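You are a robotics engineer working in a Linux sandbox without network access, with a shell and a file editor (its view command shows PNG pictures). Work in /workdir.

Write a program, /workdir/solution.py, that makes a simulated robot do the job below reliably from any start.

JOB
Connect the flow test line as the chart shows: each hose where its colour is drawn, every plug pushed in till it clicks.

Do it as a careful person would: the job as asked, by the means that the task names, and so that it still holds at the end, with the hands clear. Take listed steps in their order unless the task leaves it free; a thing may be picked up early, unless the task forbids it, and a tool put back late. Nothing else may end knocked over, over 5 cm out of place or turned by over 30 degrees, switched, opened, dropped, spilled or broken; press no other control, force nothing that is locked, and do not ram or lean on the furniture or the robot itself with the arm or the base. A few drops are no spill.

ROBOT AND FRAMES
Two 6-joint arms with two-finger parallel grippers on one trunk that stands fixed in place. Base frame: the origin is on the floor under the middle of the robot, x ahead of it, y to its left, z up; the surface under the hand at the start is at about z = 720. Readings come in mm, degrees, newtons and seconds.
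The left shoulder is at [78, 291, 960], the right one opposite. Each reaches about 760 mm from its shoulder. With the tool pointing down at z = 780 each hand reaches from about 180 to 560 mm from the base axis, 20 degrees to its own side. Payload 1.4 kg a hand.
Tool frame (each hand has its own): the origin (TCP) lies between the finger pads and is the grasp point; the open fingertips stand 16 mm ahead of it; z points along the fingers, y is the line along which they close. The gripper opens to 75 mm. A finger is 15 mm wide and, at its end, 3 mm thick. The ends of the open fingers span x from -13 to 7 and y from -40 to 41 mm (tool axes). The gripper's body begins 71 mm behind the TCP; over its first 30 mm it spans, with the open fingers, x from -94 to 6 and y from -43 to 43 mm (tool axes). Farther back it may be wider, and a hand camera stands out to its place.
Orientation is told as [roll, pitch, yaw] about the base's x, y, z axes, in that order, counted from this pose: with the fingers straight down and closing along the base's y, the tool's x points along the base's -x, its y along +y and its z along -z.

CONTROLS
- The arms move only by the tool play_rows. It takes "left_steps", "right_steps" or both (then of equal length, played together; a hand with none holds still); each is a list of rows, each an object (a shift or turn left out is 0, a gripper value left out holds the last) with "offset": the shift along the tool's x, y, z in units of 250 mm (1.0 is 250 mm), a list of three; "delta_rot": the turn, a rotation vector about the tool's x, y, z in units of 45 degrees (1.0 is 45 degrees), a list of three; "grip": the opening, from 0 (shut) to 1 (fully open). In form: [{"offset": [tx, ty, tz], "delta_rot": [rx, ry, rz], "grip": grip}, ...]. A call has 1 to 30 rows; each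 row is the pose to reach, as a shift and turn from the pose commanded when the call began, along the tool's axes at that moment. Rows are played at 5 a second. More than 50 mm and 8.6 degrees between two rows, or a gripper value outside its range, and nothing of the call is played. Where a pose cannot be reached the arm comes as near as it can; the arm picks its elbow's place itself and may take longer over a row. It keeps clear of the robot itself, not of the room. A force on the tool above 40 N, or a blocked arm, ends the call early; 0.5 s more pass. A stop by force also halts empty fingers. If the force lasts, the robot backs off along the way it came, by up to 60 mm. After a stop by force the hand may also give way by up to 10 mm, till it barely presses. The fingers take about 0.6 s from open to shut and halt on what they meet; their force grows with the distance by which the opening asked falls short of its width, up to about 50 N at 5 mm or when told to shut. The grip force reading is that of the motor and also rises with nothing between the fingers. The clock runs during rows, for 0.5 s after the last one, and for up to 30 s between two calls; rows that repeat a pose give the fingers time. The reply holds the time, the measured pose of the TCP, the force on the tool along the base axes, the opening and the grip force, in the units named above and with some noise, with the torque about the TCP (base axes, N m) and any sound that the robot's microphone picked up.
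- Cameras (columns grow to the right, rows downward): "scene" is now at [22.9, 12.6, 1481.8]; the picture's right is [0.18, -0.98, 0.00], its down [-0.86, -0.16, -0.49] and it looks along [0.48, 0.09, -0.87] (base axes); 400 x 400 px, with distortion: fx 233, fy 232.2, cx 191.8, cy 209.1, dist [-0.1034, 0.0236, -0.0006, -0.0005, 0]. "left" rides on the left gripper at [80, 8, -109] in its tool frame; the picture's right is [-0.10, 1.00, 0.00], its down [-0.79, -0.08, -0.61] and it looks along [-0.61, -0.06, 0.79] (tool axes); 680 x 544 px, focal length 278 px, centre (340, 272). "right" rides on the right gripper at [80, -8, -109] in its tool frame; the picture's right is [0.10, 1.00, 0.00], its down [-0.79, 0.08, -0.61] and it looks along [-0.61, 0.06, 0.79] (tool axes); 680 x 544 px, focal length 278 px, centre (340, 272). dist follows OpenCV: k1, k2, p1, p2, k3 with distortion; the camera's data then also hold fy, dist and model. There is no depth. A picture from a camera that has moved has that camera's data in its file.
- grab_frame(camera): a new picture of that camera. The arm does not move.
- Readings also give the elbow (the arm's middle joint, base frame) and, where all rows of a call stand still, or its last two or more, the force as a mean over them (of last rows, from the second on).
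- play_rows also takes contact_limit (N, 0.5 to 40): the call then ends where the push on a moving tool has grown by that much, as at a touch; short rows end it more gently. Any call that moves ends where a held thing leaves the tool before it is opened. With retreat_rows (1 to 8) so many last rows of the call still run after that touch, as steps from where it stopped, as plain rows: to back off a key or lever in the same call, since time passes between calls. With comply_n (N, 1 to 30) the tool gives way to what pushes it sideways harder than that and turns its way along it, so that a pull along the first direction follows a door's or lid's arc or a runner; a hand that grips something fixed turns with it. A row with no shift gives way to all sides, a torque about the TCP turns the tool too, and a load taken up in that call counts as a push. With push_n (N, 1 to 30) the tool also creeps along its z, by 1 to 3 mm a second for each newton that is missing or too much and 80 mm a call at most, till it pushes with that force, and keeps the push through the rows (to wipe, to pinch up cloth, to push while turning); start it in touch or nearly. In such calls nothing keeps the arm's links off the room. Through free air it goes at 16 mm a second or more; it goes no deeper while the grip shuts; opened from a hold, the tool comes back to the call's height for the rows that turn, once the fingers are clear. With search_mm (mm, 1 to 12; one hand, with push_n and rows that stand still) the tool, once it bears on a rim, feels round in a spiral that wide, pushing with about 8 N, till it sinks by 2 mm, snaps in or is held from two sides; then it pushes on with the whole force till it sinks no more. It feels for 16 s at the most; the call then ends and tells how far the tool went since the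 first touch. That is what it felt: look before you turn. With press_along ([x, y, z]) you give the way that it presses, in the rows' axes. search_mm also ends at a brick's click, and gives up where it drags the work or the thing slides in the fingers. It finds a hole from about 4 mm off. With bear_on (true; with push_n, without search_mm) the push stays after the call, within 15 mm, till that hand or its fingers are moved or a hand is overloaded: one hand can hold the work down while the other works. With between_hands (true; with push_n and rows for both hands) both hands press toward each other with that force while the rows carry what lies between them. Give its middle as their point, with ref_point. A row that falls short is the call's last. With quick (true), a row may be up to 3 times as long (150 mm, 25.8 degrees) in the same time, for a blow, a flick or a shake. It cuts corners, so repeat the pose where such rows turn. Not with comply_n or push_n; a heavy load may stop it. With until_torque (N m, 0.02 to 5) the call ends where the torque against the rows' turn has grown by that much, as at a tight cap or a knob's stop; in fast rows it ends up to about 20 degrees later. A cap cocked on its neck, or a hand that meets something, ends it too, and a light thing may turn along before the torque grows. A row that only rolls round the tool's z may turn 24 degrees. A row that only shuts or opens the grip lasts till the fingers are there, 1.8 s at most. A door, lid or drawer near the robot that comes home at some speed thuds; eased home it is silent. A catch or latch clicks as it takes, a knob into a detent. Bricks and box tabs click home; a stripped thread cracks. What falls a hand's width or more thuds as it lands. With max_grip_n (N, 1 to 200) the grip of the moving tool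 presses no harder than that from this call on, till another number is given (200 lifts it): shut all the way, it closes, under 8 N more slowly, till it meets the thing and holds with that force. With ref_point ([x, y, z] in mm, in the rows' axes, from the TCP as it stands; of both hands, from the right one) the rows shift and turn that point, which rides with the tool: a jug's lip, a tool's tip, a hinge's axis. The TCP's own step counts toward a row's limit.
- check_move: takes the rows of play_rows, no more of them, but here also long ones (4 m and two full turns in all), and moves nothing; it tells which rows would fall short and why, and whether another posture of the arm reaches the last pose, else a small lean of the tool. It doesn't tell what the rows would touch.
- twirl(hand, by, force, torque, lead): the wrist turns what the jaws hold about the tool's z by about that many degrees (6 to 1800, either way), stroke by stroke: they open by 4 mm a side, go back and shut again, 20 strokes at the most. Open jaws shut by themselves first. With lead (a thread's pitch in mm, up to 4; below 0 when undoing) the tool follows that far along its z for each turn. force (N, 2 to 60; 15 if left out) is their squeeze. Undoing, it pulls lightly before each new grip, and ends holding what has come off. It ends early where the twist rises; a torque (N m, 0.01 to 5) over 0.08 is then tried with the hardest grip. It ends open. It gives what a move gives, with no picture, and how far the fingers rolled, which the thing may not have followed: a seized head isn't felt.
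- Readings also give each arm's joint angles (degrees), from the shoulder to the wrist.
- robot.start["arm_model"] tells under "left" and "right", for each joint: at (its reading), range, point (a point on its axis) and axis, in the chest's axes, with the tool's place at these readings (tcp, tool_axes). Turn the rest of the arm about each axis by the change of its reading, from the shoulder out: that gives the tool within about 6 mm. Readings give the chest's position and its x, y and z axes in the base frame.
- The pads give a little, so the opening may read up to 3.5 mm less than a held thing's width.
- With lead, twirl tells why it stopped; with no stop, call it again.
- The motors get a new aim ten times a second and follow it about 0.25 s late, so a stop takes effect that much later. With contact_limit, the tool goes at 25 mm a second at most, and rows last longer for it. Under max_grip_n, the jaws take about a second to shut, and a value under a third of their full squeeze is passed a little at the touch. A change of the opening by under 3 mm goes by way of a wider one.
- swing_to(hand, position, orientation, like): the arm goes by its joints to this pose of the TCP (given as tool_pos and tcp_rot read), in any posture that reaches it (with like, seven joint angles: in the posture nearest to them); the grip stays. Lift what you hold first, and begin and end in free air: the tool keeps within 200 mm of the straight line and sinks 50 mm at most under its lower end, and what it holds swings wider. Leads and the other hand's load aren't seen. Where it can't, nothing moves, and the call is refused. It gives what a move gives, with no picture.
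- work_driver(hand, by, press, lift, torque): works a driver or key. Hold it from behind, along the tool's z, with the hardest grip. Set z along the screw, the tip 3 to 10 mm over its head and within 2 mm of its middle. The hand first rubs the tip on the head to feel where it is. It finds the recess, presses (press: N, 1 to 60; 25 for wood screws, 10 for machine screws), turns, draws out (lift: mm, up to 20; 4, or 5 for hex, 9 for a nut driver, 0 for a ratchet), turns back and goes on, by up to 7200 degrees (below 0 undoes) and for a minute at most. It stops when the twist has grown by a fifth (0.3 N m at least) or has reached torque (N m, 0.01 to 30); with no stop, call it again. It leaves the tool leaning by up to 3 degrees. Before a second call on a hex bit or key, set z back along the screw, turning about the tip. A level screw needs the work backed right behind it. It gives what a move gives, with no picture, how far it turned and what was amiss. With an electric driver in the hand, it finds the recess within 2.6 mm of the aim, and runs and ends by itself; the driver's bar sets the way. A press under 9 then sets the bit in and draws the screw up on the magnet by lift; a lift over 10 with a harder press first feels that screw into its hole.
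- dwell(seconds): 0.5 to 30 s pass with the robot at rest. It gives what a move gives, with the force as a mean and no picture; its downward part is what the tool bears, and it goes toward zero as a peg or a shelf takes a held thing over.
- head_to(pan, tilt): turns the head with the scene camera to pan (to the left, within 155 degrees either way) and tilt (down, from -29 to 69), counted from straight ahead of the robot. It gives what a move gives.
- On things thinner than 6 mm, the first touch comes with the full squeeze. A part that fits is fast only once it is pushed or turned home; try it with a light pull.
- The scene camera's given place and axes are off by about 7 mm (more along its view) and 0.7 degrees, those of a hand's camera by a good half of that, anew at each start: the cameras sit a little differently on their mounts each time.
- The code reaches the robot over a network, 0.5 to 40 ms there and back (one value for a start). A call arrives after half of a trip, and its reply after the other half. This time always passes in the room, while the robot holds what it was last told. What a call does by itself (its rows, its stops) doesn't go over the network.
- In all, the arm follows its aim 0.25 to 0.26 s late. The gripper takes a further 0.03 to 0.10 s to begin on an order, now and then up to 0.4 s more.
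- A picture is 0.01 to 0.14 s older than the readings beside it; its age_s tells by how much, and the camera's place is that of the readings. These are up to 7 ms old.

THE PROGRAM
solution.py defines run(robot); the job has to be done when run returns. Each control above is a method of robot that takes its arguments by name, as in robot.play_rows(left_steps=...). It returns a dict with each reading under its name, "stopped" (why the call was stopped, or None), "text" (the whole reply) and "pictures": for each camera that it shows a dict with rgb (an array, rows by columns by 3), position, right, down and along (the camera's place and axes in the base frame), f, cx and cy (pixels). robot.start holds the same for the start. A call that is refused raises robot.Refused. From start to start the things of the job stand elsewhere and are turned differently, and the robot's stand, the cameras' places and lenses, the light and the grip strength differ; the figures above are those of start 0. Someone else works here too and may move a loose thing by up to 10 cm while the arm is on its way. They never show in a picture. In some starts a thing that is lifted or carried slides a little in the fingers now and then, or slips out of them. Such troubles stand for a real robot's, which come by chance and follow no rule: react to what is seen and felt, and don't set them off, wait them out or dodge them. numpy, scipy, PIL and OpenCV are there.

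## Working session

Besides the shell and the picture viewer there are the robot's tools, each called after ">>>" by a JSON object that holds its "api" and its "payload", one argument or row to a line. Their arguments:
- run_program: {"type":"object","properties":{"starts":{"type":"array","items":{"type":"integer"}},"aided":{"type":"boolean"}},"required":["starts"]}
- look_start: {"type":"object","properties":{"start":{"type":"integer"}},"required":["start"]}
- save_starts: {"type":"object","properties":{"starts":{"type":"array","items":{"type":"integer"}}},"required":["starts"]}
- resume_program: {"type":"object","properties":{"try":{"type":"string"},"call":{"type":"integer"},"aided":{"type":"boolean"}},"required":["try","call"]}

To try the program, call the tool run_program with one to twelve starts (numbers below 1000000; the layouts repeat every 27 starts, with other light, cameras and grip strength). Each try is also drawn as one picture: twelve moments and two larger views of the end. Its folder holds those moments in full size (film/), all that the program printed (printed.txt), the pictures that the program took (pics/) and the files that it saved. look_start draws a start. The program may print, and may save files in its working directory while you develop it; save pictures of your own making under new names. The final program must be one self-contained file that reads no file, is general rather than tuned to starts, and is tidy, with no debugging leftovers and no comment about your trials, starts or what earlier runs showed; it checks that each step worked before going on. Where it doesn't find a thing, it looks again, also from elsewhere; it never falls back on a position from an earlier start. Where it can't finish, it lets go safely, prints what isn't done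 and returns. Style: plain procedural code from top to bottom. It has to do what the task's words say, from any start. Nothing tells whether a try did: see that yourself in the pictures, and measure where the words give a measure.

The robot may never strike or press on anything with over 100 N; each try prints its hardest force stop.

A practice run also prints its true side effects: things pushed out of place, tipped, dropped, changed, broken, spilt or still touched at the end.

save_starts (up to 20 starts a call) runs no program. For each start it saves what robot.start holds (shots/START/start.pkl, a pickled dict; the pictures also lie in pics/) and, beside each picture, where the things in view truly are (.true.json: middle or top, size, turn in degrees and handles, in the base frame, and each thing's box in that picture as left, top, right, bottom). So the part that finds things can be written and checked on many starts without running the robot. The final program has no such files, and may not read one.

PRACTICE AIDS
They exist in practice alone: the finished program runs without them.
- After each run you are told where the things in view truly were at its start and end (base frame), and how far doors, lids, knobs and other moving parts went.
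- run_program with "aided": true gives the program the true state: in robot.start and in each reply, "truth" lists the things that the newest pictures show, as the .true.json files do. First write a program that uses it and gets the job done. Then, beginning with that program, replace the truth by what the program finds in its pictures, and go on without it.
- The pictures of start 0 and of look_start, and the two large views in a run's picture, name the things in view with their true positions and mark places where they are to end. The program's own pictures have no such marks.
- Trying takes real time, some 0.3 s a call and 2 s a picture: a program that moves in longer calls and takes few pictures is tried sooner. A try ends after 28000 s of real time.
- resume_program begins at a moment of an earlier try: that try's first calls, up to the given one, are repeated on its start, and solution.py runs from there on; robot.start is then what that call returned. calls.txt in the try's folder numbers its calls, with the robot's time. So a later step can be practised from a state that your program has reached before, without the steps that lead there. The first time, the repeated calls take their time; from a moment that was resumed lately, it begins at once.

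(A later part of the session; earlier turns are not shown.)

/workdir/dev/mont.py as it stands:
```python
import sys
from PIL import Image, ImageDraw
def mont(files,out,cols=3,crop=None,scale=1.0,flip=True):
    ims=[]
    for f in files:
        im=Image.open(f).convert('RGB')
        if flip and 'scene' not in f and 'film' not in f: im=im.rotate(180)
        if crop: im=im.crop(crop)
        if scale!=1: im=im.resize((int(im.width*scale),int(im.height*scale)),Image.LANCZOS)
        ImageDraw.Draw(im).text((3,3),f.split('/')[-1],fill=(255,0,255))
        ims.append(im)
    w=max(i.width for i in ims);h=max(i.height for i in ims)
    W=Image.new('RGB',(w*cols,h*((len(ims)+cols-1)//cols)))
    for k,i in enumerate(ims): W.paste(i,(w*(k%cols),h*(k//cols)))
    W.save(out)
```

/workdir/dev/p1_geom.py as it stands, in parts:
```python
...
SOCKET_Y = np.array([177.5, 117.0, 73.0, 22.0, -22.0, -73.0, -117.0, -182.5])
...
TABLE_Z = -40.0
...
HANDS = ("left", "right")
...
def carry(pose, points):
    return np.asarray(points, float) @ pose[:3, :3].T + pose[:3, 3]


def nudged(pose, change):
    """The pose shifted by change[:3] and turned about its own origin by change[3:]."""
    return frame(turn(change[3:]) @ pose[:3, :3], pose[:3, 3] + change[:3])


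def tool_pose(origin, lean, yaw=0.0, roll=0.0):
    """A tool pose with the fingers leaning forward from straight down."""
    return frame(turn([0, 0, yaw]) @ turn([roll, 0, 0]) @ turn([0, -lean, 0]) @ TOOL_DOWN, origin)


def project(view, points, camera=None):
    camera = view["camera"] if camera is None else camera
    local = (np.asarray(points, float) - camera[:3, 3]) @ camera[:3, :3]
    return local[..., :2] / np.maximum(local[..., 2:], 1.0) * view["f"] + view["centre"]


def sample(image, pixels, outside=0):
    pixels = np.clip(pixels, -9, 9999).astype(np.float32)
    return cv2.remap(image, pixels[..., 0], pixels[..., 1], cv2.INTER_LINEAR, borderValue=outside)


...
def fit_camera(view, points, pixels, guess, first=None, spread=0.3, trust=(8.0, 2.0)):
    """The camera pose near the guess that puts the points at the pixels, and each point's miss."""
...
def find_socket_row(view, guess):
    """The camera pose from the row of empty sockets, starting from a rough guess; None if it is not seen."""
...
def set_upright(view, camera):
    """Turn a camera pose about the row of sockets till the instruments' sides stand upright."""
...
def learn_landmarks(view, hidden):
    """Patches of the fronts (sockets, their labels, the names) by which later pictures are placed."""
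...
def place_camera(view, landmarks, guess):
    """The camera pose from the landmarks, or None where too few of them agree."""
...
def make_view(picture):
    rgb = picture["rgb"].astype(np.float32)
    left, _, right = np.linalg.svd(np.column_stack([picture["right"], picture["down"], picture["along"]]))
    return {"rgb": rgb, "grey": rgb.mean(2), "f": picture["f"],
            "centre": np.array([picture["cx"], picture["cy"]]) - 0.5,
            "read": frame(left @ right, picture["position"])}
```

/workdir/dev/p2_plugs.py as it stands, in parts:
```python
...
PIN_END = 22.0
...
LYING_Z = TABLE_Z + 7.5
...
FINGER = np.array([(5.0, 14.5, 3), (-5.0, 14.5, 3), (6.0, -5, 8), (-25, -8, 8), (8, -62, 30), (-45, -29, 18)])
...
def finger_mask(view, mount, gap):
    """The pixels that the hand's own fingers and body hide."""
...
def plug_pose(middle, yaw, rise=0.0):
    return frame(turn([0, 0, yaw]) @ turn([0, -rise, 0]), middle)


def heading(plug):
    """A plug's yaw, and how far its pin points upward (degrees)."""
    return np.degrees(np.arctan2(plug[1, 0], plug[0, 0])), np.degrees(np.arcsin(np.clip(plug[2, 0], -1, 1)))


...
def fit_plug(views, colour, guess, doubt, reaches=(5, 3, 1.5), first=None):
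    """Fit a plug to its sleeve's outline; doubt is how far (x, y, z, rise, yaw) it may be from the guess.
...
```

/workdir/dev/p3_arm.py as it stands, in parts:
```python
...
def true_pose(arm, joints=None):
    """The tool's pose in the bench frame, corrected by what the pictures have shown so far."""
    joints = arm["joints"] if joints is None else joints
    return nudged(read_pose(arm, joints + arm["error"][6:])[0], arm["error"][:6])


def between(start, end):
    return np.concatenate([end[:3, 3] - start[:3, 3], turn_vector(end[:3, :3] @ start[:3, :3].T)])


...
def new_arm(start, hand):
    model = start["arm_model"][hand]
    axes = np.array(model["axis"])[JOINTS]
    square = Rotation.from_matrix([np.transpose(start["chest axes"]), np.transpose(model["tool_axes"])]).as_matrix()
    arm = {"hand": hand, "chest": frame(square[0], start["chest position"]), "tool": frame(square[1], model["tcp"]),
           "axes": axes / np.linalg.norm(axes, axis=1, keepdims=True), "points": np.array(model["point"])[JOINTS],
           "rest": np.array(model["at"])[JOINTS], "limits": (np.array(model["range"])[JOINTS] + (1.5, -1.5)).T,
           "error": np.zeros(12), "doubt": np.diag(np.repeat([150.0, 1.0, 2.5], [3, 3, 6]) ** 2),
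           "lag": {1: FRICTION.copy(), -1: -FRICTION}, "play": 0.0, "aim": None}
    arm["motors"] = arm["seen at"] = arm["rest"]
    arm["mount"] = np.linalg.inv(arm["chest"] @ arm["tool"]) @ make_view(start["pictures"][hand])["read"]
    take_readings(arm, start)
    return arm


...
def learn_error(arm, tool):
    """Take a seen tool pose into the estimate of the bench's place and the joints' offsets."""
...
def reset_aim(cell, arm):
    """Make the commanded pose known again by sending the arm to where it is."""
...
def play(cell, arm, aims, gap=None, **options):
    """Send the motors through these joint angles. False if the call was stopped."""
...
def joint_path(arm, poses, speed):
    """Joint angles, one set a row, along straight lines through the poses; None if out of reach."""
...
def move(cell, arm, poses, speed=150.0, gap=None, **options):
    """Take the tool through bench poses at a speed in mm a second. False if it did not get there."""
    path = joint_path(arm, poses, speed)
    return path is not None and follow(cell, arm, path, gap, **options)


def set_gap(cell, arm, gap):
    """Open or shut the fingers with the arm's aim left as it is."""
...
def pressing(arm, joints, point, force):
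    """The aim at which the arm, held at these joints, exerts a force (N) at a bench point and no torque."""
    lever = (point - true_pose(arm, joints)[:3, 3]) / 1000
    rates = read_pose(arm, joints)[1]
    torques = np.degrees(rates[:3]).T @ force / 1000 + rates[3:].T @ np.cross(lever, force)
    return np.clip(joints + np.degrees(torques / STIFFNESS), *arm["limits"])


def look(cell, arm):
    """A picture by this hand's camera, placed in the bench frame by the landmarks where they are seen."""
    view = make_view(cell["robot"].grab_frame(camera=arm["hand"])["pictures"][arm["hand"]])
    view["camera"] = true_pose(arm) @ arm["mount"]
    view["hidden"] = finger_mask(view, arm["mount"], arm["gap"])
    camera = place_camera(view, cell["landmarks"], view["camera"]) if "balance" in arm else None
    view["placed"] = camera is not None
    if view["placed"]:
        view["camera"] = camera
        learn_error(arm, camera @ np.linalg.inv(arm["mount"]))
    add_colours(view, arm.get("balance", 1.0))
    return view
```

View /workdir/pics/m.png

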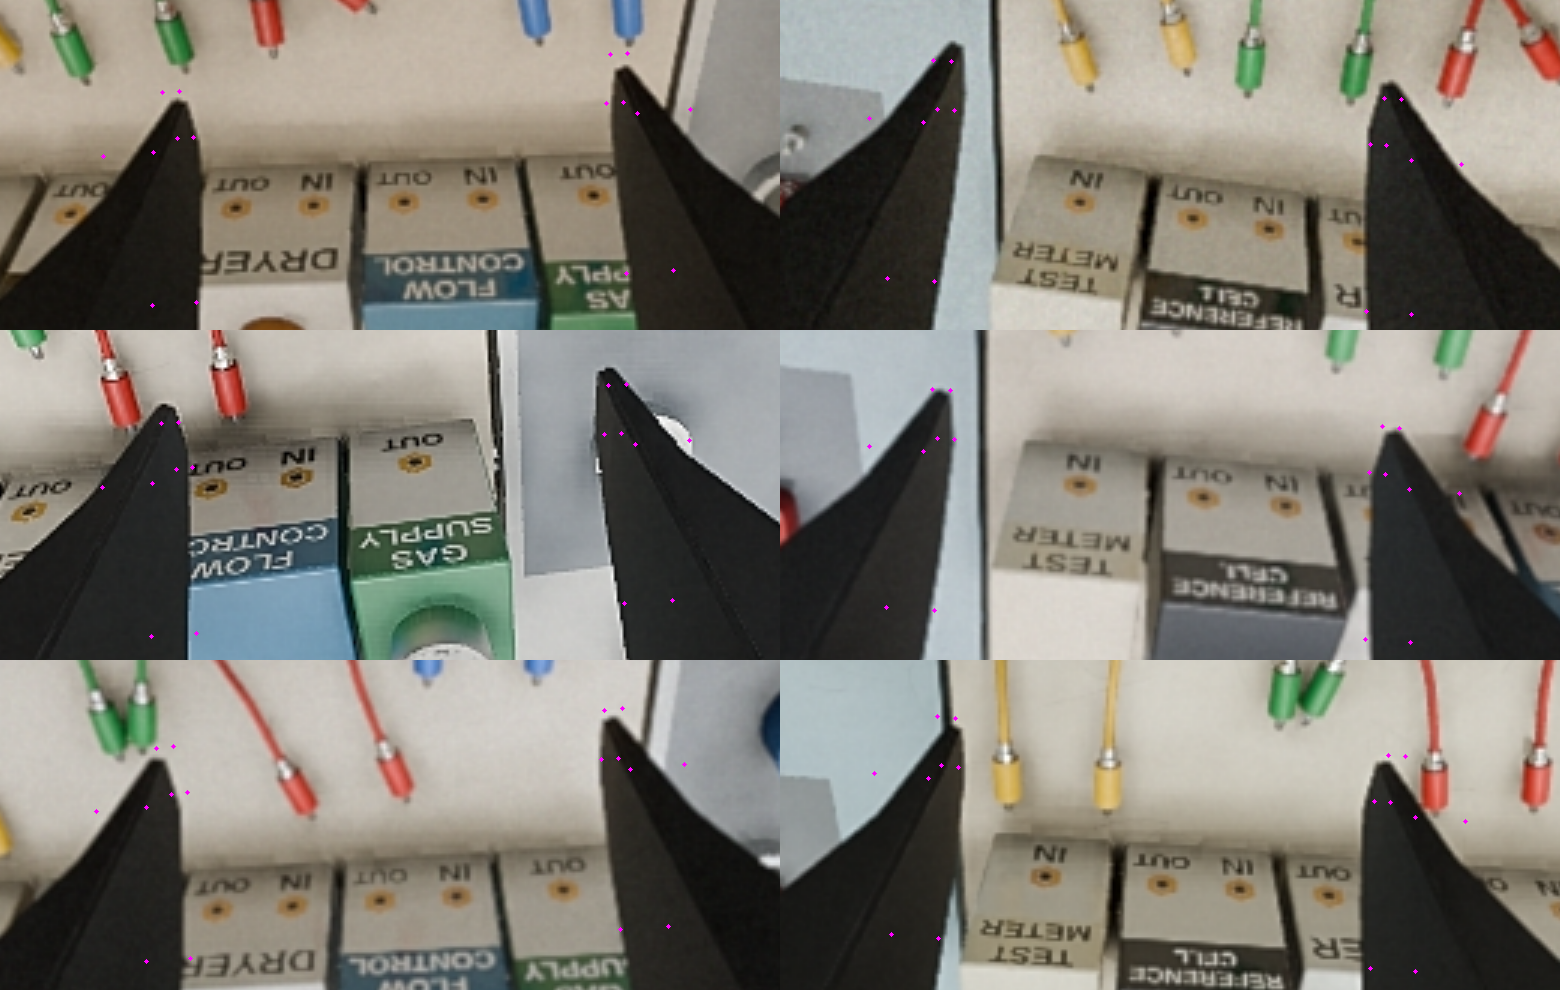

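View /workdir/pics/z.png

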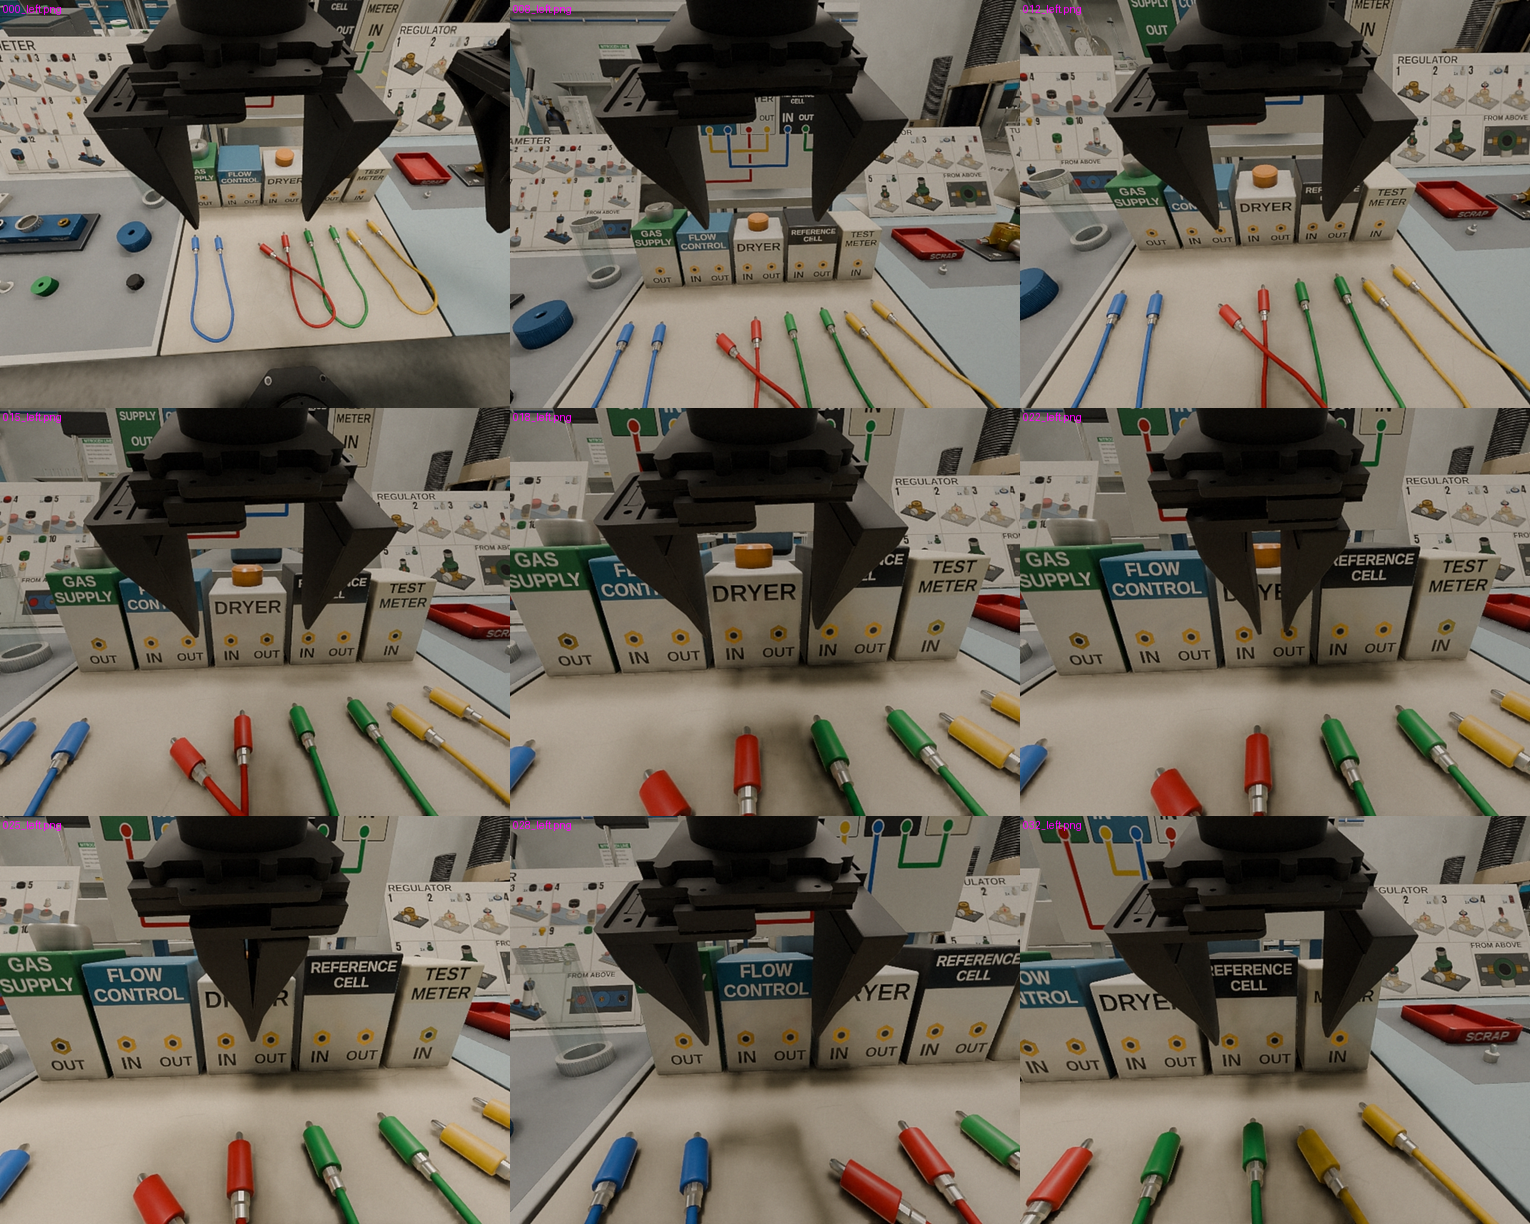

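```bash
cd /workdir; cat > dev/p4_survey.py <<'E'


# ---------------------------------------------------------------- getting to know the bench

def park(cell, arm):
    """Take a hand up and out to its own side."""
    side = 1 if arm["hand"] == "left" else -1
    here = true_pose(arm)
    rest = tool_pose(np.array([300.0, 400.0 * side, 990.0]) + arm["error"][:3], 25, 10 * side)
    above = nudged(here, np.array([0, 0, max(rest[2, 3] - 60 - here[2, 3], 0), 0, 0, 0]))
    return move(cell, arm, [above, rest], 220) or move(cell, arm, [rest], 150)


def fit_mount(arm, views):
    """Correct the camera's place on the hand by where the open fingertips stand in its pictures."""
    brightest = np.max([view["grey"] for view in views], axis=0)
    tips = np.array([(FINGER[0, 0], y, FINGER[0, 1]) for y in (39, -39)])
    grid = np.stack(np.meshgrid(np.arange(-16, 16, 0.25), np.arange(-14, 18, 0.25)), -1)
    pixels = project(views[0], tips, arm["mount"])
    for pixel in pixels:
        patch = sample(brightest, pixel + grid)
        parts = ndimage.label(patch <= np.mean(np.percentile(patch, (1, 70))))[0]
        finger = grid[parts == np.bincount(parts[parts > 0]).argmax()]
        tip = finger[finger[:, 1] < finger[:, 1].min() + 2]
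        pixel += tip.mean(0) - (0, 1)
    mount, misses = fit_camera(views[0], tips, pixels, arm["mount"], spread=3.0, trust=(30.0, 4.0))
    if misses.max() < 1.5 and np.linalg.norm(between(arm["mount"], mount)[:3]) < 12:
        arm["mount"] = mount


def survey(cell, arm):
    """Find the instruments with this hand's camera and learn their landmarks. False if they are not found."""
    views = [make_view(cell["robot"].start["pictures"][arm["hand"]])]
    for x, y, z, lean in ((350, 30, 900, 48), (340, -80, 930, 42), (340, 130, 930, 42), (400, 0, 900, 52)):
        move(cell, arm, [tool_pose(np.array([x, y, z]) + arm["error"][:3], lean)], 200, 75)
        views.append(look(cell, arm))
        guesses = [nudged(views[-1]["read"], np.array([-490, shift - y, -760, 0, 0, 0])) for shift in (0, 70, -70)]
        rough = next((camera for camera in (find_socket_row(views[-1], g) for g in guesses) if camera is not None), None)
        if rough is None:
            continue
        arm["error"][:3] += rough[:3, 3] - views[-1]["camera"][:3, 3]
        learn_error(arm, set_upright(views[-1], rough) @ np.linalg.inv(arm["mount"]))
        move(cell, arm, [tool_pose([-100, 0, 100], 59)])
        view = look(cell, arm)
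        camera = find_socket_row(view, view["camera"])
        if camera is None:
            continue
        view["camera"] = set_upright(view, camera)
        fit_mount(arm, views + [view])
        arm["doubt"] += np.diag(np.repeat([5.0, 1.0, 0.0], [3, 3, 6]) ** 2)
        learn_error(arm, view["camera"] @ np.linalg.inv(arm["mount"]))
        arm["landmarks"] = learn_landmarks(view, finger_mask(view, arm["mount"], arm["gap"]))
        spots = np.stack(np.meshgrid(np.arange(-130, -30, 4.0), np.arange(-150, 150, 4.0), TABLE_Z), -1)[:, :, 0]
        table = np.median(sample(view["rgb"], project(view, spots)), axis=(0, 1))
        arm["balance"] = (table.mean() / table).astype(np.float32)
        return True
    return False
E
python3 - <<'E'
s=open('/workdir/dev/p3_arm.py').read()
s=s.replace('place_camera(view, cell["landmarks"], view["camera"]) if "balance" in arm else None','place_camera(view, arm["landmarks"], view["camera"])')
s=s.replace('arm.get("balance", 1.0)','arm["balance"]')
s=s.replace('"play": 0.0, "aim": None}','"play": 0.0, "aim": None, "landmarks": [], "balance": 1.0}')
open('/workdir/dev/p3_arm.py','w').write(s)
E
cat > dev/e4.py <<'E'

import pickle
LOG=[]
class Spy:
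    def __init__(s,r): s.r=r; s.start=r.start; s.Refused=r.Refused; s.truth=None; s.last=None
    def __getattr__(s,n):
        def f(**k):
            r=getattr(s.r,n)(**k)
            if n=='grab_frame': s.truth=r.get('truth')
            else: s.last=r
            if r.get('stopped') or 'sound' in r['text'] or 'click' in r['text']: print('   !!',n,r.get('stopped'),[l for l in r['text'].split('\n') if 'sound' in l or 'click' in l])
            return r
        return f
def grasp_pose(plug, lean=42, back=6.0, low=5.0):
    tool = tool_pose([0, 0, 0], lean)
    tool[:3, 3] = (-back, 0, -low) - tool[:3, :3] @ (FINGER[0, 0], 0, FINGER[0, 1])
    return plug @ tool
def lk(cell,arm,tag):
    pre=true_pose(arm); v=look(cell,arm); print(tag,'placed',v.get('dbg'),'surprise',between(pre,true_pose(arm)))
    LOG.append((tag,{k:(v[k].astype(np.uint8) if k=='rgb' else v[k]) for k in ('rgb','camera','f','centre')},arm['mount'],arm['gap'],arm['balance'],cell['robot'].truth)); return v
def run(robot):
    np.set_printoptions(precision=2,suppress=True,linewidth=170)
    try: run2(Spy(robot))
    finally: pickle.dump(LOG,open('log.pkl','wb'))
def run2(robot):
    cell={'robot':robot,'clicked':False}
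    arms=[new_arm(robot.start,h) for h in HANDS]
    for a in arms: reset_aim(cell,a)
    print(park(cell,arms[1])); arm=arms[0]; m0=arm['mount']
    print(survey(cell,arm),arm['error'],len(arm['landmarks']),between(m0,arm['mount']),arm['balance'])
    g=[t for t in robot.start['truth'] if t['name']=='guard sleeve'][0]['centre']; O=np.array([g[0]-31,g[1]-302.5,760])
    def tp(t):
        y=t['yaw']; y=y+90 if y<0 else y-90
        return plug_pose(t['centre']-O,y)
    for colour,k,socket in (('blue',1,2),):
        t=[t for t in robot.start['truth'] if t['name']==colour+' hose plug'][k]; P=tp(t); P[2,3]=LYING_Z
        up=lambda T,z,x=0: nudged(T,np.array([x,0,z,0,0,0.]))
        move(cell,arm,[up(grasp_pose(P),80),up(grasp_pose(P),35)],150,34)
        v=lk(cell,arm,'hover'); P2,sh=fit_plug([v],colour,P,np.array([9,9,.5,2,20.])); print(between(P,P2),sh); P=P2
        move(cell,arm,[grasp_pose(P)],50); print('at grasp',between(true_pose(arm),grasp_pose(P)),robot.last['left_force'])
        v=lk(cell,arm,'down'); P2,sh=fit_plug([v],colour,P,np.array([9,9,.5,2,20.])); print(between(P,P2),sh)
        set_gap(cell,arm,0); print('gap',arm['gap'],robot.last['left_gripper_force'])
        v=lk(cell,arm,'shut')
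        H0=np.linalg.inv(grasp_pose(np.eye(4))); H=H0
        tgt=lambda x: plug_pose([x-PIN_END,SOCKET_Y[socket],0],0)@np.linalg.inv(H)
        move(cell,arm,[up(true_pose(arm),40),tgt(-25)],80)
        for x in (-12,-6,-3,0,3,6,8,10,12):
            v=lk(cell,arm,'servo')
            vv=dict(v,camera=arm['mount']); H,sh=fit_plug([vv],colour,H0,np.array([5,1,3,5,2.]),first=H)
            Q=true_pose(arm)@H; tt=[tp(t)[:3,3] for t in robot.truth if t['name']==colour+' hose plug' and t['centre'][2]>740]
            print('  held',between(np.eye(4),np.linalg.inv(H0)@H),sh,'pin',carry(Q,[PIN_END,0,0])-[0,SOCKET_Y[socket],0],np.array(heading(Q)),'mid',Q[:3,3],tt,robot.last['left_force'])
            move(cell,arm,[tgt(x)],20); print('  go',x,between(true_pose(arm),tgt(x)))
        for f in (4,8,12,16,20,25,30):
            if cell['clicked']: break
            q=arm['joints'] if f==4 else q
            play(cell,arm,[pressing(arm,q,np.array([0,SOCKET_Y[socket],0]),np.array([f,0,0.]))]*2)
            print('press',f,carry(true_pose(arm)@H,[PIN_END,0,0])-[0,SOCKET_Y[socket],0],robot.last['left_force'])
        print(robot.last['text'])
        v=lk(cell,arm,'home')
        play(cell,arm,[arm['motors']]*2); set_gap(cell,arm,30)
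        v=lk(cell,arm,'open')
        move(cell,arm,[up(true_pose(arm),30,-20),up(true_pose(arm),90,-80)],80)
        v=lk(cell,arm,'back')
E
cat dev/p1_geom.py dev/p2_plugs.py dev/p3_arm.py dev/p4_survey.py dev/e4.py > solution.py
cat > dev/t10.py <<'E'
import pickle,time
for p in ('p1_geom','p2_plugs','p3_arm','p4_survey'): exec(open('/workdir/dev/%s.py'%p).read())
np.set_printoptions(precision=1,suppress=True,linewidth=150)
D=[]
for s in range(27):
    st=pickle.load(open('shots/%d/start.pkl'%s,'rb')); row=[]
    for h in HANDS:
        arm=new_arm(st,h); m=arm['mount']; fit_mount(arm,[make_view(st['pictures'][h])]); row.append(m[:3,:3].T@between(m,arm['mount'])[:3])
    D.append(np.concatenate(row))
D=np.array(D); print(D.T); print(np.median(D,0),D.std(0))
arm=new_arm(st,'left'); print(arm['limits'])
for yaw in (0,45,-45):
  print('yaw',yaw)
  for x in (300,400,500):
    out=[]
    for y in range(-300,351,50):
        t=time.time(); q=joint_path(arm,[tool_pose([x,y,745],42,yaw)],250); out.append('   --   ' if q is None else '%4d%4d'%(q[-1][3],q[-1][4]))
    print(x,'|'.join(out),round(time.time()-t,2))
E
python3 dev/t10.py
```

```text
[[-1.  -1.4  0.7  1.1 -5.4  1.7 -1.   0.   0.3 -1.7 -1.6 -2.5  0.2  2.7  4.2 -3.7 -2.5 -0.  -0.3 -1.3  0.  -0.4  2.7  4.9 -1.7 -4.3 -6. ]
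 [-1.7  4.   7.5  2.8  1.   1.6 -1.3  0.   1.7  1.8  0.8  2.2  3.8  4.2  5.2  2.3  0.6 -3.3  3.7  5.1  0.   2.7 -0.1  3.3  0.2 -2.   5.2]
 [-0.6  5.1 -6.  -1.1  0.1  1.6  0.   0.   6.9 -9.   1.6 -1.2  6.  -3.4  8.3  9.2  8.5 -2.6  3.6  6.4  0.  10.2  4.3  1.2  2.5 10.  -5.2]
 [-0.7  0.  -2.7 -0.1  2.2  2.9  0.   0.4 -2.2 -1.7  0.  -3.4  2.1  0.   1.4 -0.6 -0.9  1.  -2.   4.1 -0.2  2.4 -1.  -1.1  0.   1.   1.7]
 [ 3.1  0.  -0.2 -0.5  4.5  2.   0.   3.2  1.8  6.3  0.   5.   3.6  0.   6.2  1.8  2.3 -0.3  5.6  3.5  1.   3.8  1.1  3.6  0.  -2.3  3.5]
 [-4.4  0.   9.3  1.6 -5.9  1.8  0.   0.9  6.6  0.6  0.  -7.5  7.6  0.   0.8  8.7  1.2  1.9 -4.9  1.3 -2.4  7.1 -0.5  7.5  0.  -4.3  3.4]]
[-0.4  1.8  1.6  0.   2.   0.8] [2.5 2.5 5.  1.7 2.3 4.4]
[[-146.5  -86.5    3.5  -86.5    3.5 -116.5]
 [ 171.5  116.5  173.5   86.5  176.5  116.5]]
yaw 0
300    --   |   --   |  41 129|  27 129|  16 128|   6 127|  -3 126| -12 124| -22 121| -33 117| -44 110| -53 101| -57  89| -53  78 0.01
400    --   |   --   |  51 126|  27 125|  15 124|   4 122|  -4 120| -12 117| -20 114| -28 109| -33 103| -37  97| -39  89| -37  82 0.01
500    --   |   --   |   --   |   --   |  23 119|  11 117|   2 115|  -5 112| -11 108| -17 104| -21 100| -23  95| -24  89| -23  84 0.01
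yaw 45
300    --   |   --   |   --   |   --   |   --   |   --   |  52 129|  41 130|  31 131|  19 131|   6 131|  -7 130| -22 126| -36 119 0.01
400    --   |   --   |   --   |   --   |   --   |  66 131|  51 131|  39 131|  28 131|  16 131|   5 129|  -5 127| -14 123| -22 118 0.01
500    --   |   --   |   --   |   --   |   --   |   --   |  61 131|  45 131|  32 130|  22 129|  12 128|   4 125|  -2 122|  -8 118 0.01
yaw -45
300   26 107|   8 106|  -1 104| -10 103| -18 101| -25  98| -32  95| -38  91| -43  85| -45  78| -44  69| -36  60| -22  53|  -7  49 0.01
400    --   |  20 100|   6  98|  -3  96| -10  93| -17  90| -22  87| -26  82| -28  78| -29  72| -27  66| -22  61| -14  56|  -5  52 0.01
500    --   |   --   |   --   |  11  90|   2  87|  -3  84|  -8  81| -11  77| -13  73| -13  69| -11  65|  -8  61|  -2  57|   4  54 0.01
```

```bash
cd /workdir; sed -i 's/^FINGER = .*/FINGER = np.array([(6.5, 15.5, 3), (-3.5, 15.5, 3), (7, -4, 8), (-24, -7, 8), (9, -61, 30), (-44, -28, 18)])/' dev/p2_plugs.py; sed -i 's/\[:3\]) < 12:/[:3]) < 20:/' dev/p4_survey.py; cat dev/p1_geom.py dev/p2_plugs.py dev/p3_arm.py dev/p4_survey.py dev/e4.py > solution.py
```

```text
(no output)
```

>>> {"api": "run_program", "payload": {
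  "starts": [0],
  "aided": true
}}

```text
start 0: the program ran to its end; ended at 43 s after 45 calls; force stops 0; side effects: none; picture: runs/007_start0/film.png
truly, at the start (base frame, mm): red hose middle [320.0, 66.0, 727.0]; red hose plug middle [397.0, 124.0, 727.0], turned 136.0 degrees; red hose plug middle [413.0, 84.0, 729.0], turned 91.0 degrees; yellow hose middle [335.0, -124.0, 724.0]; yellow hose plug middle [419.0, -62.0, 727.0], turned -69.0 degrees; yellow hose plug middle [439.0, -114.0, 727.0], turned -69.0 degrees; blue hose middle [317.0, 229.0, 724.0]; blue hose plug middle [417.0, 268.0, 727.0], turned -80.0 degrees; blue hose plug middle [414.0, 221.0, 727.0], turned -78.0 degrees; green hose middle [324.0, -3.0, 724.0]; green hose plug middle [422.0, 34.0, 727.0], turned -85.0 degrees; green hose plug middle [427.0, -22.0, 727.0], turned -85.0 degrees; valve knob middle [345.0, 365.0, 730.0], turned -90.0 degrees; rotameter head middle [435.0, 390.0, 737.0], turned -90.0 degrees; guard sleeve middle [545.0, 380.0, 785.0], turned -90.0 degrees; poppet middle [525.0, -285.0, 731.0], turned -90.0 degrees
truly, at the end (base frame, mm): red hose middle [320.0, 66.0, 727.0]; red hose plug middle [397.0, 124.0, 727.0], turned 136.0 degrees; red hose plug middle [413.0, 84.0, 729.0], turned 91.0 degrees; yellow hose middle [335.0, -124.0, 724.0]; yellow hose plug middle [419.0, -62.0, 727.0], turned -69.0 degrees; yellow hose plug middle [439.0, -114.0, 727.0], turned -69.0 degrees; blue hose middle [381.0, 167.0, 734.0]; blue hose plug middle [429.0, 272.0, 728.0], turned -45.0 degrees; blue hose plug middle [501.0, 150.0, 760.0], turned -90.0 degrees; green hose middle [324.0, -3.0, 724.0]; green hose plug middle [422.0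, 34.0, 727.0], turned -85.0 degrees; green hose plug middle [427.0, -22.0, 727.0], turned -85.0 degrees; valve knob middle [345.0, 365.0, 730.0], turned -90.0 degrees; guard sleeve middle [545.0, 380.0, 785.0], turned -90.0 degrees; poppet middle [525.0, -285.0, 731.0], turned -90.0 degrees; range spring middle [535.0, -605.0, 740.0], turned -90.0 degrees
 0.  0.  0. -0.  0.] [np.float64(0.0)] pin [-0.38 -0.22 -3.19] [-0.54 -1.54] mid [-22.37  72.99  -2.6 ] [array([-20. ,  72.5,  -1. ])] [-8.2, 0.8, 4.6]
  go 10 [ 9.93 -0.01  2.21 -0.49 -1.71  0.5 ]
servo placed (38, 37, 0.13) surprise [-0.06  0.02  0.    0.05 -0.02 -0.06]
  held [-0.  0.  0.  0. -0.  0.] [np.float64(0.0)] pin [-0.33 -0.18 -3.19] [-0.54 -1.69] mid [-22.32  73.02  -2.54] [array([-20. ,  72.5,  -1. ])] [-8.1, 1.1, 4.4]
  go 12 [11.7  -0.16  2.07 -0.69 -2.08  0.7 ]
press 4 [ 0.48 -0.25 -2.4 ] [-3.5, 0.3, 2.2]
press 8 [ 2.82 -0.54  0.01] [-5.0, 0.1, -0.9]
   !! play_rows stopped in row 2 (left hand): the arm was blocked; the commanded pose is now the measured one []
press 12 [ 0.87  0.05 -1.52] [-0.1, -0.7, -0.8]
   !! play_rows stopped in row 5 (left hand): the arm was blocked; the commanded pose is now the measured one []
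press 16 [ 3.22 -0.72 -1.35] [-1.2, -0.3, -1.8]
   !! play_rows stopped in row 5 (left hand): the arm was blocked; the commanded pose is now the measured one []
press 20 [ 7.19 -0.71 -1.17] [-0.8, -0.3, -3.6]
   !! play_rows stopped in row 6 (left hand): the arm was blocked; the commanded pose is now the measured one []
press 25 [ 7.16 -0.61 -0.99] [0.1, 0.0, -2.6]
   !! play_rows stopped in row 7 (left hand): the arm was blocked; the commanded pose is now the measured one []
press 30 [ 7.15 -0.56 -0.47] [-1.0, -0.6, -1.8]
clock: 38.3
left_tool_pos: [490.6, 155.5, 764.5]
left_tcp_rot: [0.7, -41.0, -2.8]
left_force: [-1.0, -0.6, -1.8]
left_wrist_torque: [0.1, 0.22, -0.04]
left_finger_gap: 13.6
left_gripper_force: 50.1
left_joint angles: [22.0, 36.5, 0.0, 118.3, -14.0, 103.1, 14.7]
left_elbow: [223.9, 233.8, 1171.9]
right_tool_pos: [300.2, -401.1, 987.8]
right_tcp_rot: [0.2, -24.1, -10.1]
right_force: [-0.4, -0.1, -0.6]
right_wrist_torque: [-0.01, -0.03, 0.0]
right_finger_gap: 75.0
right_gripper_force: 0.1
right_joint angles: [-24.5, -14.9, 0.0, 116.3, 55.2, 84.0, -13.2]
right_elbow: [16.0, -280.2, 1215.0]
left joints allow a turn about the tool's z of: [130.0, -100.0]
chest position: [0.3, 0.1, 960.0]
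chest axes: [[1.0, 0.0, -0.0001], [0.0, 1.0, 0.0], [0.0001, 0.0, 1.0]]
head pan, tilt: [10.4, 60.5]
stops so far: 5
stopped in row 7 (left hand): the arm was blocked; the commanded pose is now the measured one
home placed (37, 37, 0.14) surprise [ 0.32  0.55 -0.77  0.02  0.08  0.11]
open placed (38, 37, 0.15) surprise [ 0.06 -0.18  0.45 -0.03 -0.07 -0.08]
back placed (59, 59, 0.06) surprise [-0.09 -0.76  0.36 -0.11 -0.12 -0.06]
```

```bash
cd /workdir; head -32 runs/007_start0/printed.txt | cut -c1-220; python3 -c "
exec(open('dev/mont.py').read())
import glob
f=sorted(glob.glob('runs/007_start0/pics/*left.png')); print(len(f))
mont([f[i] for i in (3,4,5,6,8,10,14,15,16,17)],'pics/z.png',5,crop=(260,220,420,440),scale=2)
mont([f[i] for i in (1,2,17)],'pics/m.png',3,scale=0.8)"
```

```text
True
solution.py:591: RuntimeWarning: invalid value encountered in divide
  arm["balance"] = (table.mean() / table).astype(np.float32)
True [-529.32  -79.18 -765.97   -0.07   -0.02    0.46   -0.99   -0.81   -0.72   -1.15   -0.54    1.07] 64 [ 3.11 -0.85  1.44  0.25  0.15 -0.33] [nan nan nan]
hover placed (31, 30, 0.08) surprise [ 2.41 -0.96  1.85  0.38  0.21  0.11]
[0. 0. 0. 0. 0. 0.] [np.float64(0.0)]
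at grasp [ 1.26 -0.26  1.03  0.26 -0.05  0.02] [-0.8, 0.5, 4.3]
down placed (21, 21, 0.11) surprise [ 0.43  0.74 -0.01  0.05  0.05 -0.06]
[0. 0. 0. 0. 0. 0.] [np.float64(0.0)]
gap 13.3 50.4
shut placed (21, 20, 0.12) surprise [-0.54 -0.13  0.16 -0.02  0.05  0.12]
servo placed (43, 42, 0.11) surprise [-0.25  0.06 -1.3   0.04 -0.1   0.02]
  held [-0.  0.  0.  0. -0.  0.] [np.float64(0.0)] pin [-27.98   0.8   -4.32] [ 0.36 -0.13] mid [-49.98  73.66  -4.27] [array([-48. ,  73.5,  -3. ])] [-3.2, 3.0, 0.9]
  go -12 [ 0.58 -0.31  0.51 -0.3  -0.06  0.09]
servo placed (40, 38, 0.13) surprise [-0.25  0.22  0.24  0.02  0.03  0.03]
  held [-0.  0.  0.  0. -0.  0.] [np.float64(0.0)] pin [-12.85   0.56  -0.33] [-0.06 -0.09] mid [-34.85  73.58  -0.29] [array([-33. ,  73.5,   1. ])] [-3.8, 0.6, 2.1]
  go -6 [ 0.47 -0.8   0.03 -0.32 -0.12  0.1 ]
servo placed (40, 38, 0.12) surprise [-0.1  -0.05  0.03 -0.   -0.02  0.02]
  held [-0.  0.  0.  0. -0.  0.] [np.float64(0.0)] pin [-6.59  0.76 -0.05] [-0.08 -0.09] mid [-28.59  73.79  -0.02] [array([-27. ,  73.5,   2. ])] [-4.1, 0.0, 0.8]
  go -3 [ 0.45 -0.24  0.7   0.15 -0.28  0.12]
servo placed (39, 38, 0.13) surprise [-0.18  0.13 -0.31  0.05  0.04 -0.02]
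  held [-0.  0.  0.  0. -0.  0.] [np.float64(0.0)] pin [-3.69  0.27 -1.2 ] [-0.14 -0.32] mid [-25.69  73.33  -1.07] [array([-24. ,  72.5,   1. ])] [-4.8, 0.7, 1.4]
  go 0 [ 1.29 -0.36  0.15 -0.22 -0.41  0.1 ]
servo placed (39, 38, 0.11) surprise [-0.12  0.06  0.22 -0.07  0.04  0.  ]
  held [-0.  0.  0.  0. -0.  0.] [np.float64(0.0)] pin [-1.49  0.38 -0.2 ] [-0.1  -0.45] mid [-23.49  73.42  -0.02] [array([-21. ,  72.5,   2. ])] [-3.8, 1.6, 1.6]
  go 3 [ 3.42 -0.02  2.38 -0.2  -0.82  0.36]
servo placed (40, 38, 0.13) surprise [-0.02 -0.14 -0.27  0.02  0.02 -0.02]
  held [-0.  0.  0.  0. -0.  0.] [np.float64(0.0)] pin [-0.6  -0.3  -3.14] [-0.38 -0.84] mid [-22.6   72.85  -2.82] [array([-21. ,  72.5,  -1. ])] [-2.8, 0.0, 1.6]
  go 6 [ 6.03  0.02  2.62 -0.22 -1.13  0.25]
servo placed (38, 37, 0.13) surprise [-0.2  -0.08  0.08  0.04  0.03 -0.13]
  held [-0.  0.  0.  0. -0.  0.] [np.float64(0.0)] pin [-0.46 -0.28 -3.22] [-0.38 -1.15] mid [-22.45  72.87  -2.77] [array([-20. ,  72.5,  -1. ])] [-6.4, 1.3, 2.9]
  go 8 [ 7.89 -0.16  2.35 -0.6  -1.52  0.61]
18
```

View /workdir/pics/z.png

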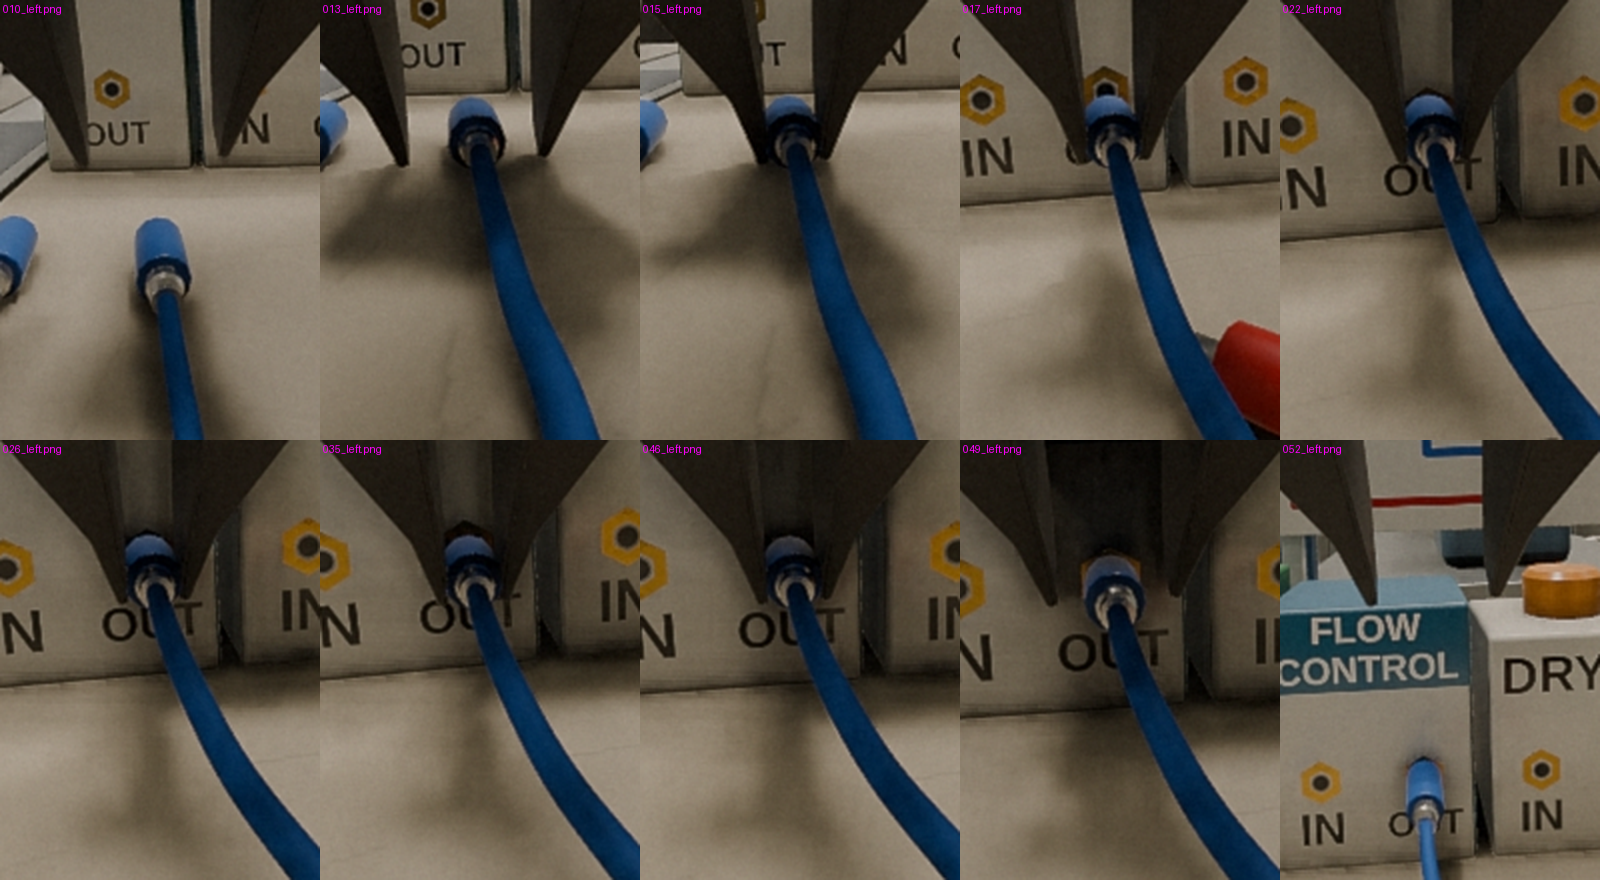

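View /workdir/pics/m.png

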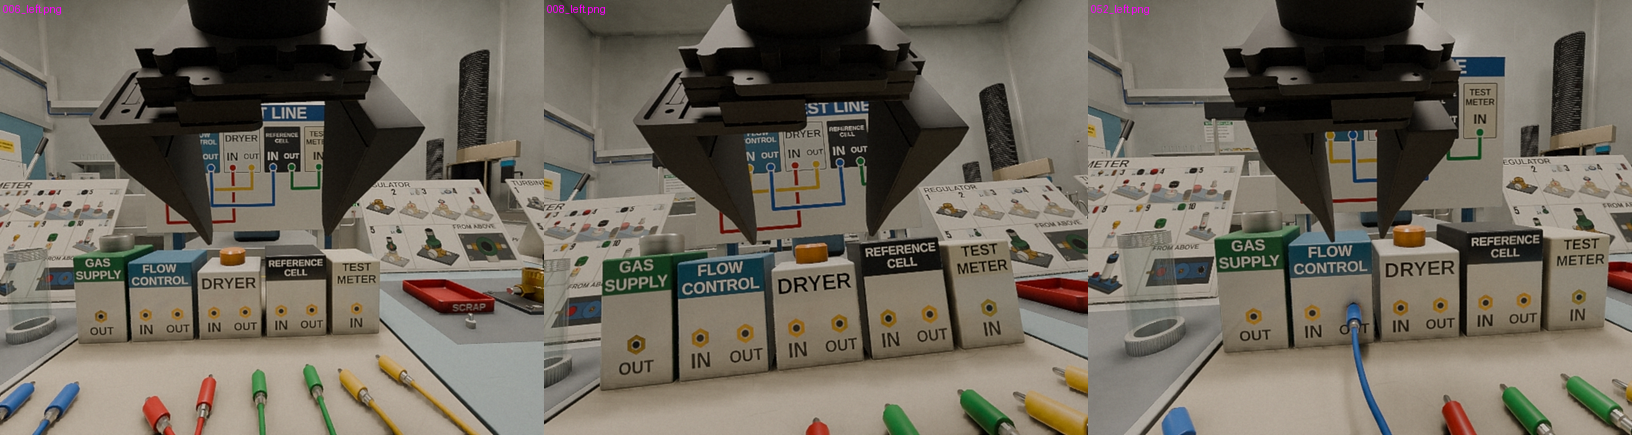

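View /workdir/runs/007_start0/film.png

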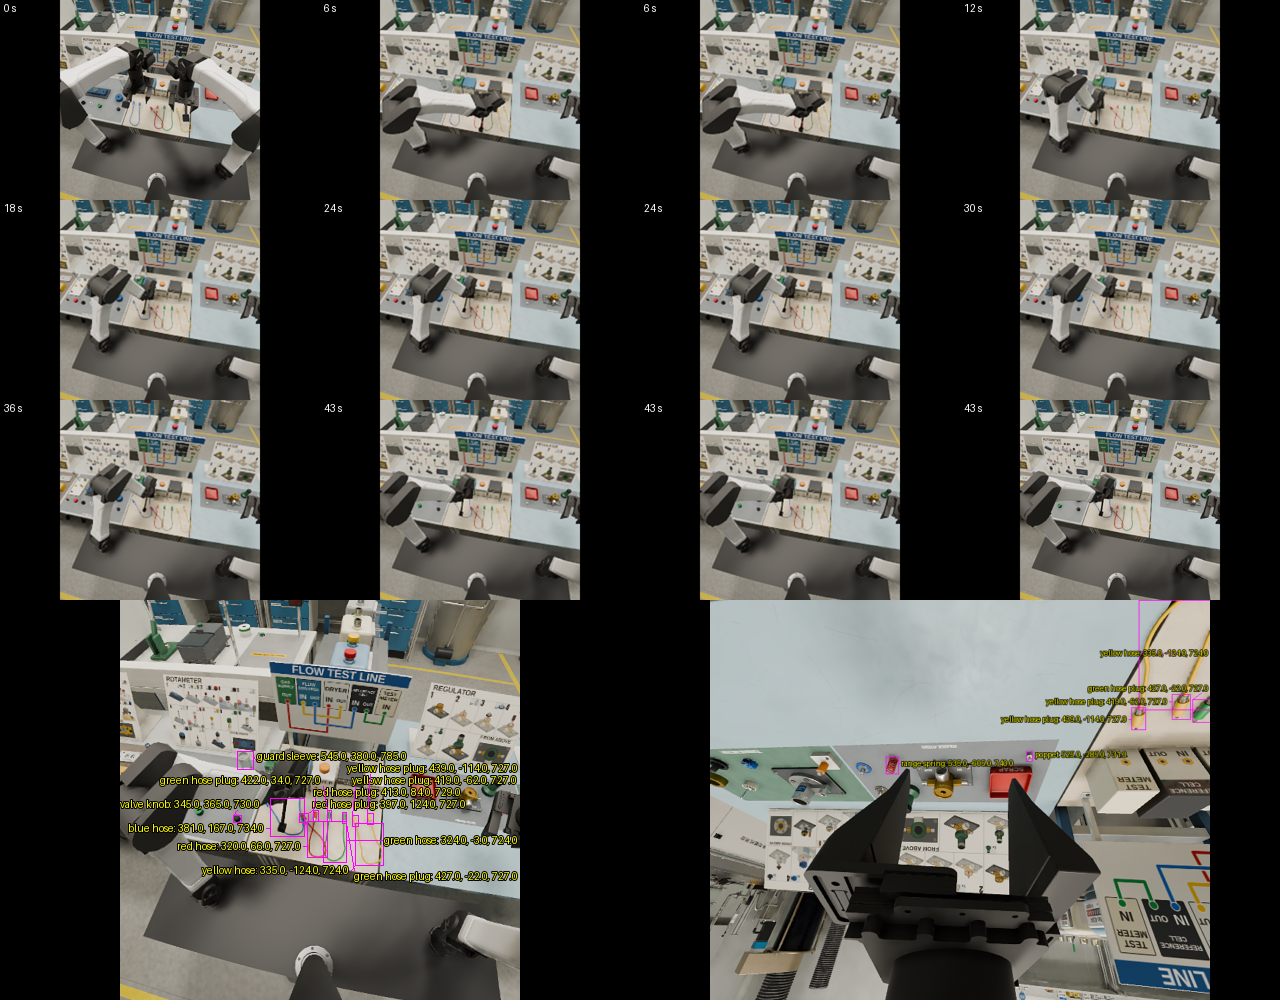

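```bash
cd /workdir; sed -i 's/^SLEEVE_HALF = .*/SLEEVE_HALF = 12.7/; s/^PIN_END = .*/PIN_END = 23.0/' dev/p2_plugs.py
python3 - <<'E'
s=open('/workdir/dev/p4_survey.py').read()
s=s.replace("np.arange(-130, -30, 4.0), np.arange(-150, 150, 4.0)","np.arange(-90, -20, 4.0), np.arange(-130, 130, 4.0)")
s=s.replace("""        table = np.median(sample(view["rgb"], project(view, spots)), axis=(0, 1))""","""        table = np.median(sample(view["rgb"], project(view, spots)), axis=(0, 1)) + 1""")
open('/workdir/dev/p4_survey.py','w').write(s)
E
cat > dev/t11.py <<'E'
import pickle,time,json
for p in ('p1_geom','p2_plugs','p3_arm','p4_survey'): exec(open('/workdir/dev/%s.py'%p).read())
np.set_printoptions(precision=2,suppress=True,linewidth=150)
st=pickle.load(open('shots/0/start.pkl','rb')); arm=new_arm(st,'left')
print(carry(np.linalg.inv(arm['tool']),arm['points'])); print(arm['axes']@arm['tool'][:3,:3])
from PIL import Image
pic=json.load(open('runs/007_start0/pics/008_left.json')); print(pic)
pic['rgb']=np.array(Image.open('runs/007_start0/pics/008_left.png').convert('RGB'))
v=make_view(pic); v['camera']=set_upright(v,find_socket_row(v,nudged(v['read'],np.array([-520,-77,-760,0,0,0.]))));print(v['camera'])
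spots = np.stack(np.meshgrid(np.arange(-90, -20, 4.0), np.arange(-130, 130, 4.0), TABLE_Z), -1)[:, :, 0]
print(spots.shape,project(v,spots)[::20,::8], np.median(sample(v["rgb"], project(v, spots)), axis=(0, 1)))
E
python3 dev/t11.py
```

```text
[[ 230.36  137.3    82.75]
 [ 212.55  128.18   41.83]
 [ 181.55  111.05 -219.78]
 [ -43.78   -0.45 -240.35]
 [ -79.43  -17.46 -166.28]
 [ -43.95    0.04 -131.05]]
[[-0.    0.01  1.  ]
 [-0.44  0.9  -0.01]
 [-0.44  0.9  -0.01]
 [-0.44  0.9  -0.01]
 [-0.9  -0.44  0.  ]
 [ 0.   -0.   -1.  ]]
{'position': [283.9, 93.5, 846.9], 'right': [0.0733, 0.9876, 0.1391], 'down': [-0.0904, -0.1324, 0.987], 'along': [0.9933, -0.0849, 0.0795], 'f': 278.5, 'cx': 340.0, 'cy': 272.0, 'age_s': 0.043}
[[   0.05   -0.12    0.99 -236.89]
 [   1.     -0.08   -0.06    6.46]
 [   0.08    0.99    0.11   83.73]
 [   0.      0.      0.      1.  ]]
(65, 18, 3) [[[ 61.58  13.54]
  [115.55  55.32]
  [152.63  84.02]]

 [[216.67  -7.64]
  [242.56  39.29]
  [260.17  71.21]]

 [[382.4  -30.27]
  [376.57  22.38]
  [372.66  57.8 ]]

 [[559.89 -54.51]
  [518.19   4.51]
  [490.46  43.76]]] [161.75 149.55 133.5 ]
```

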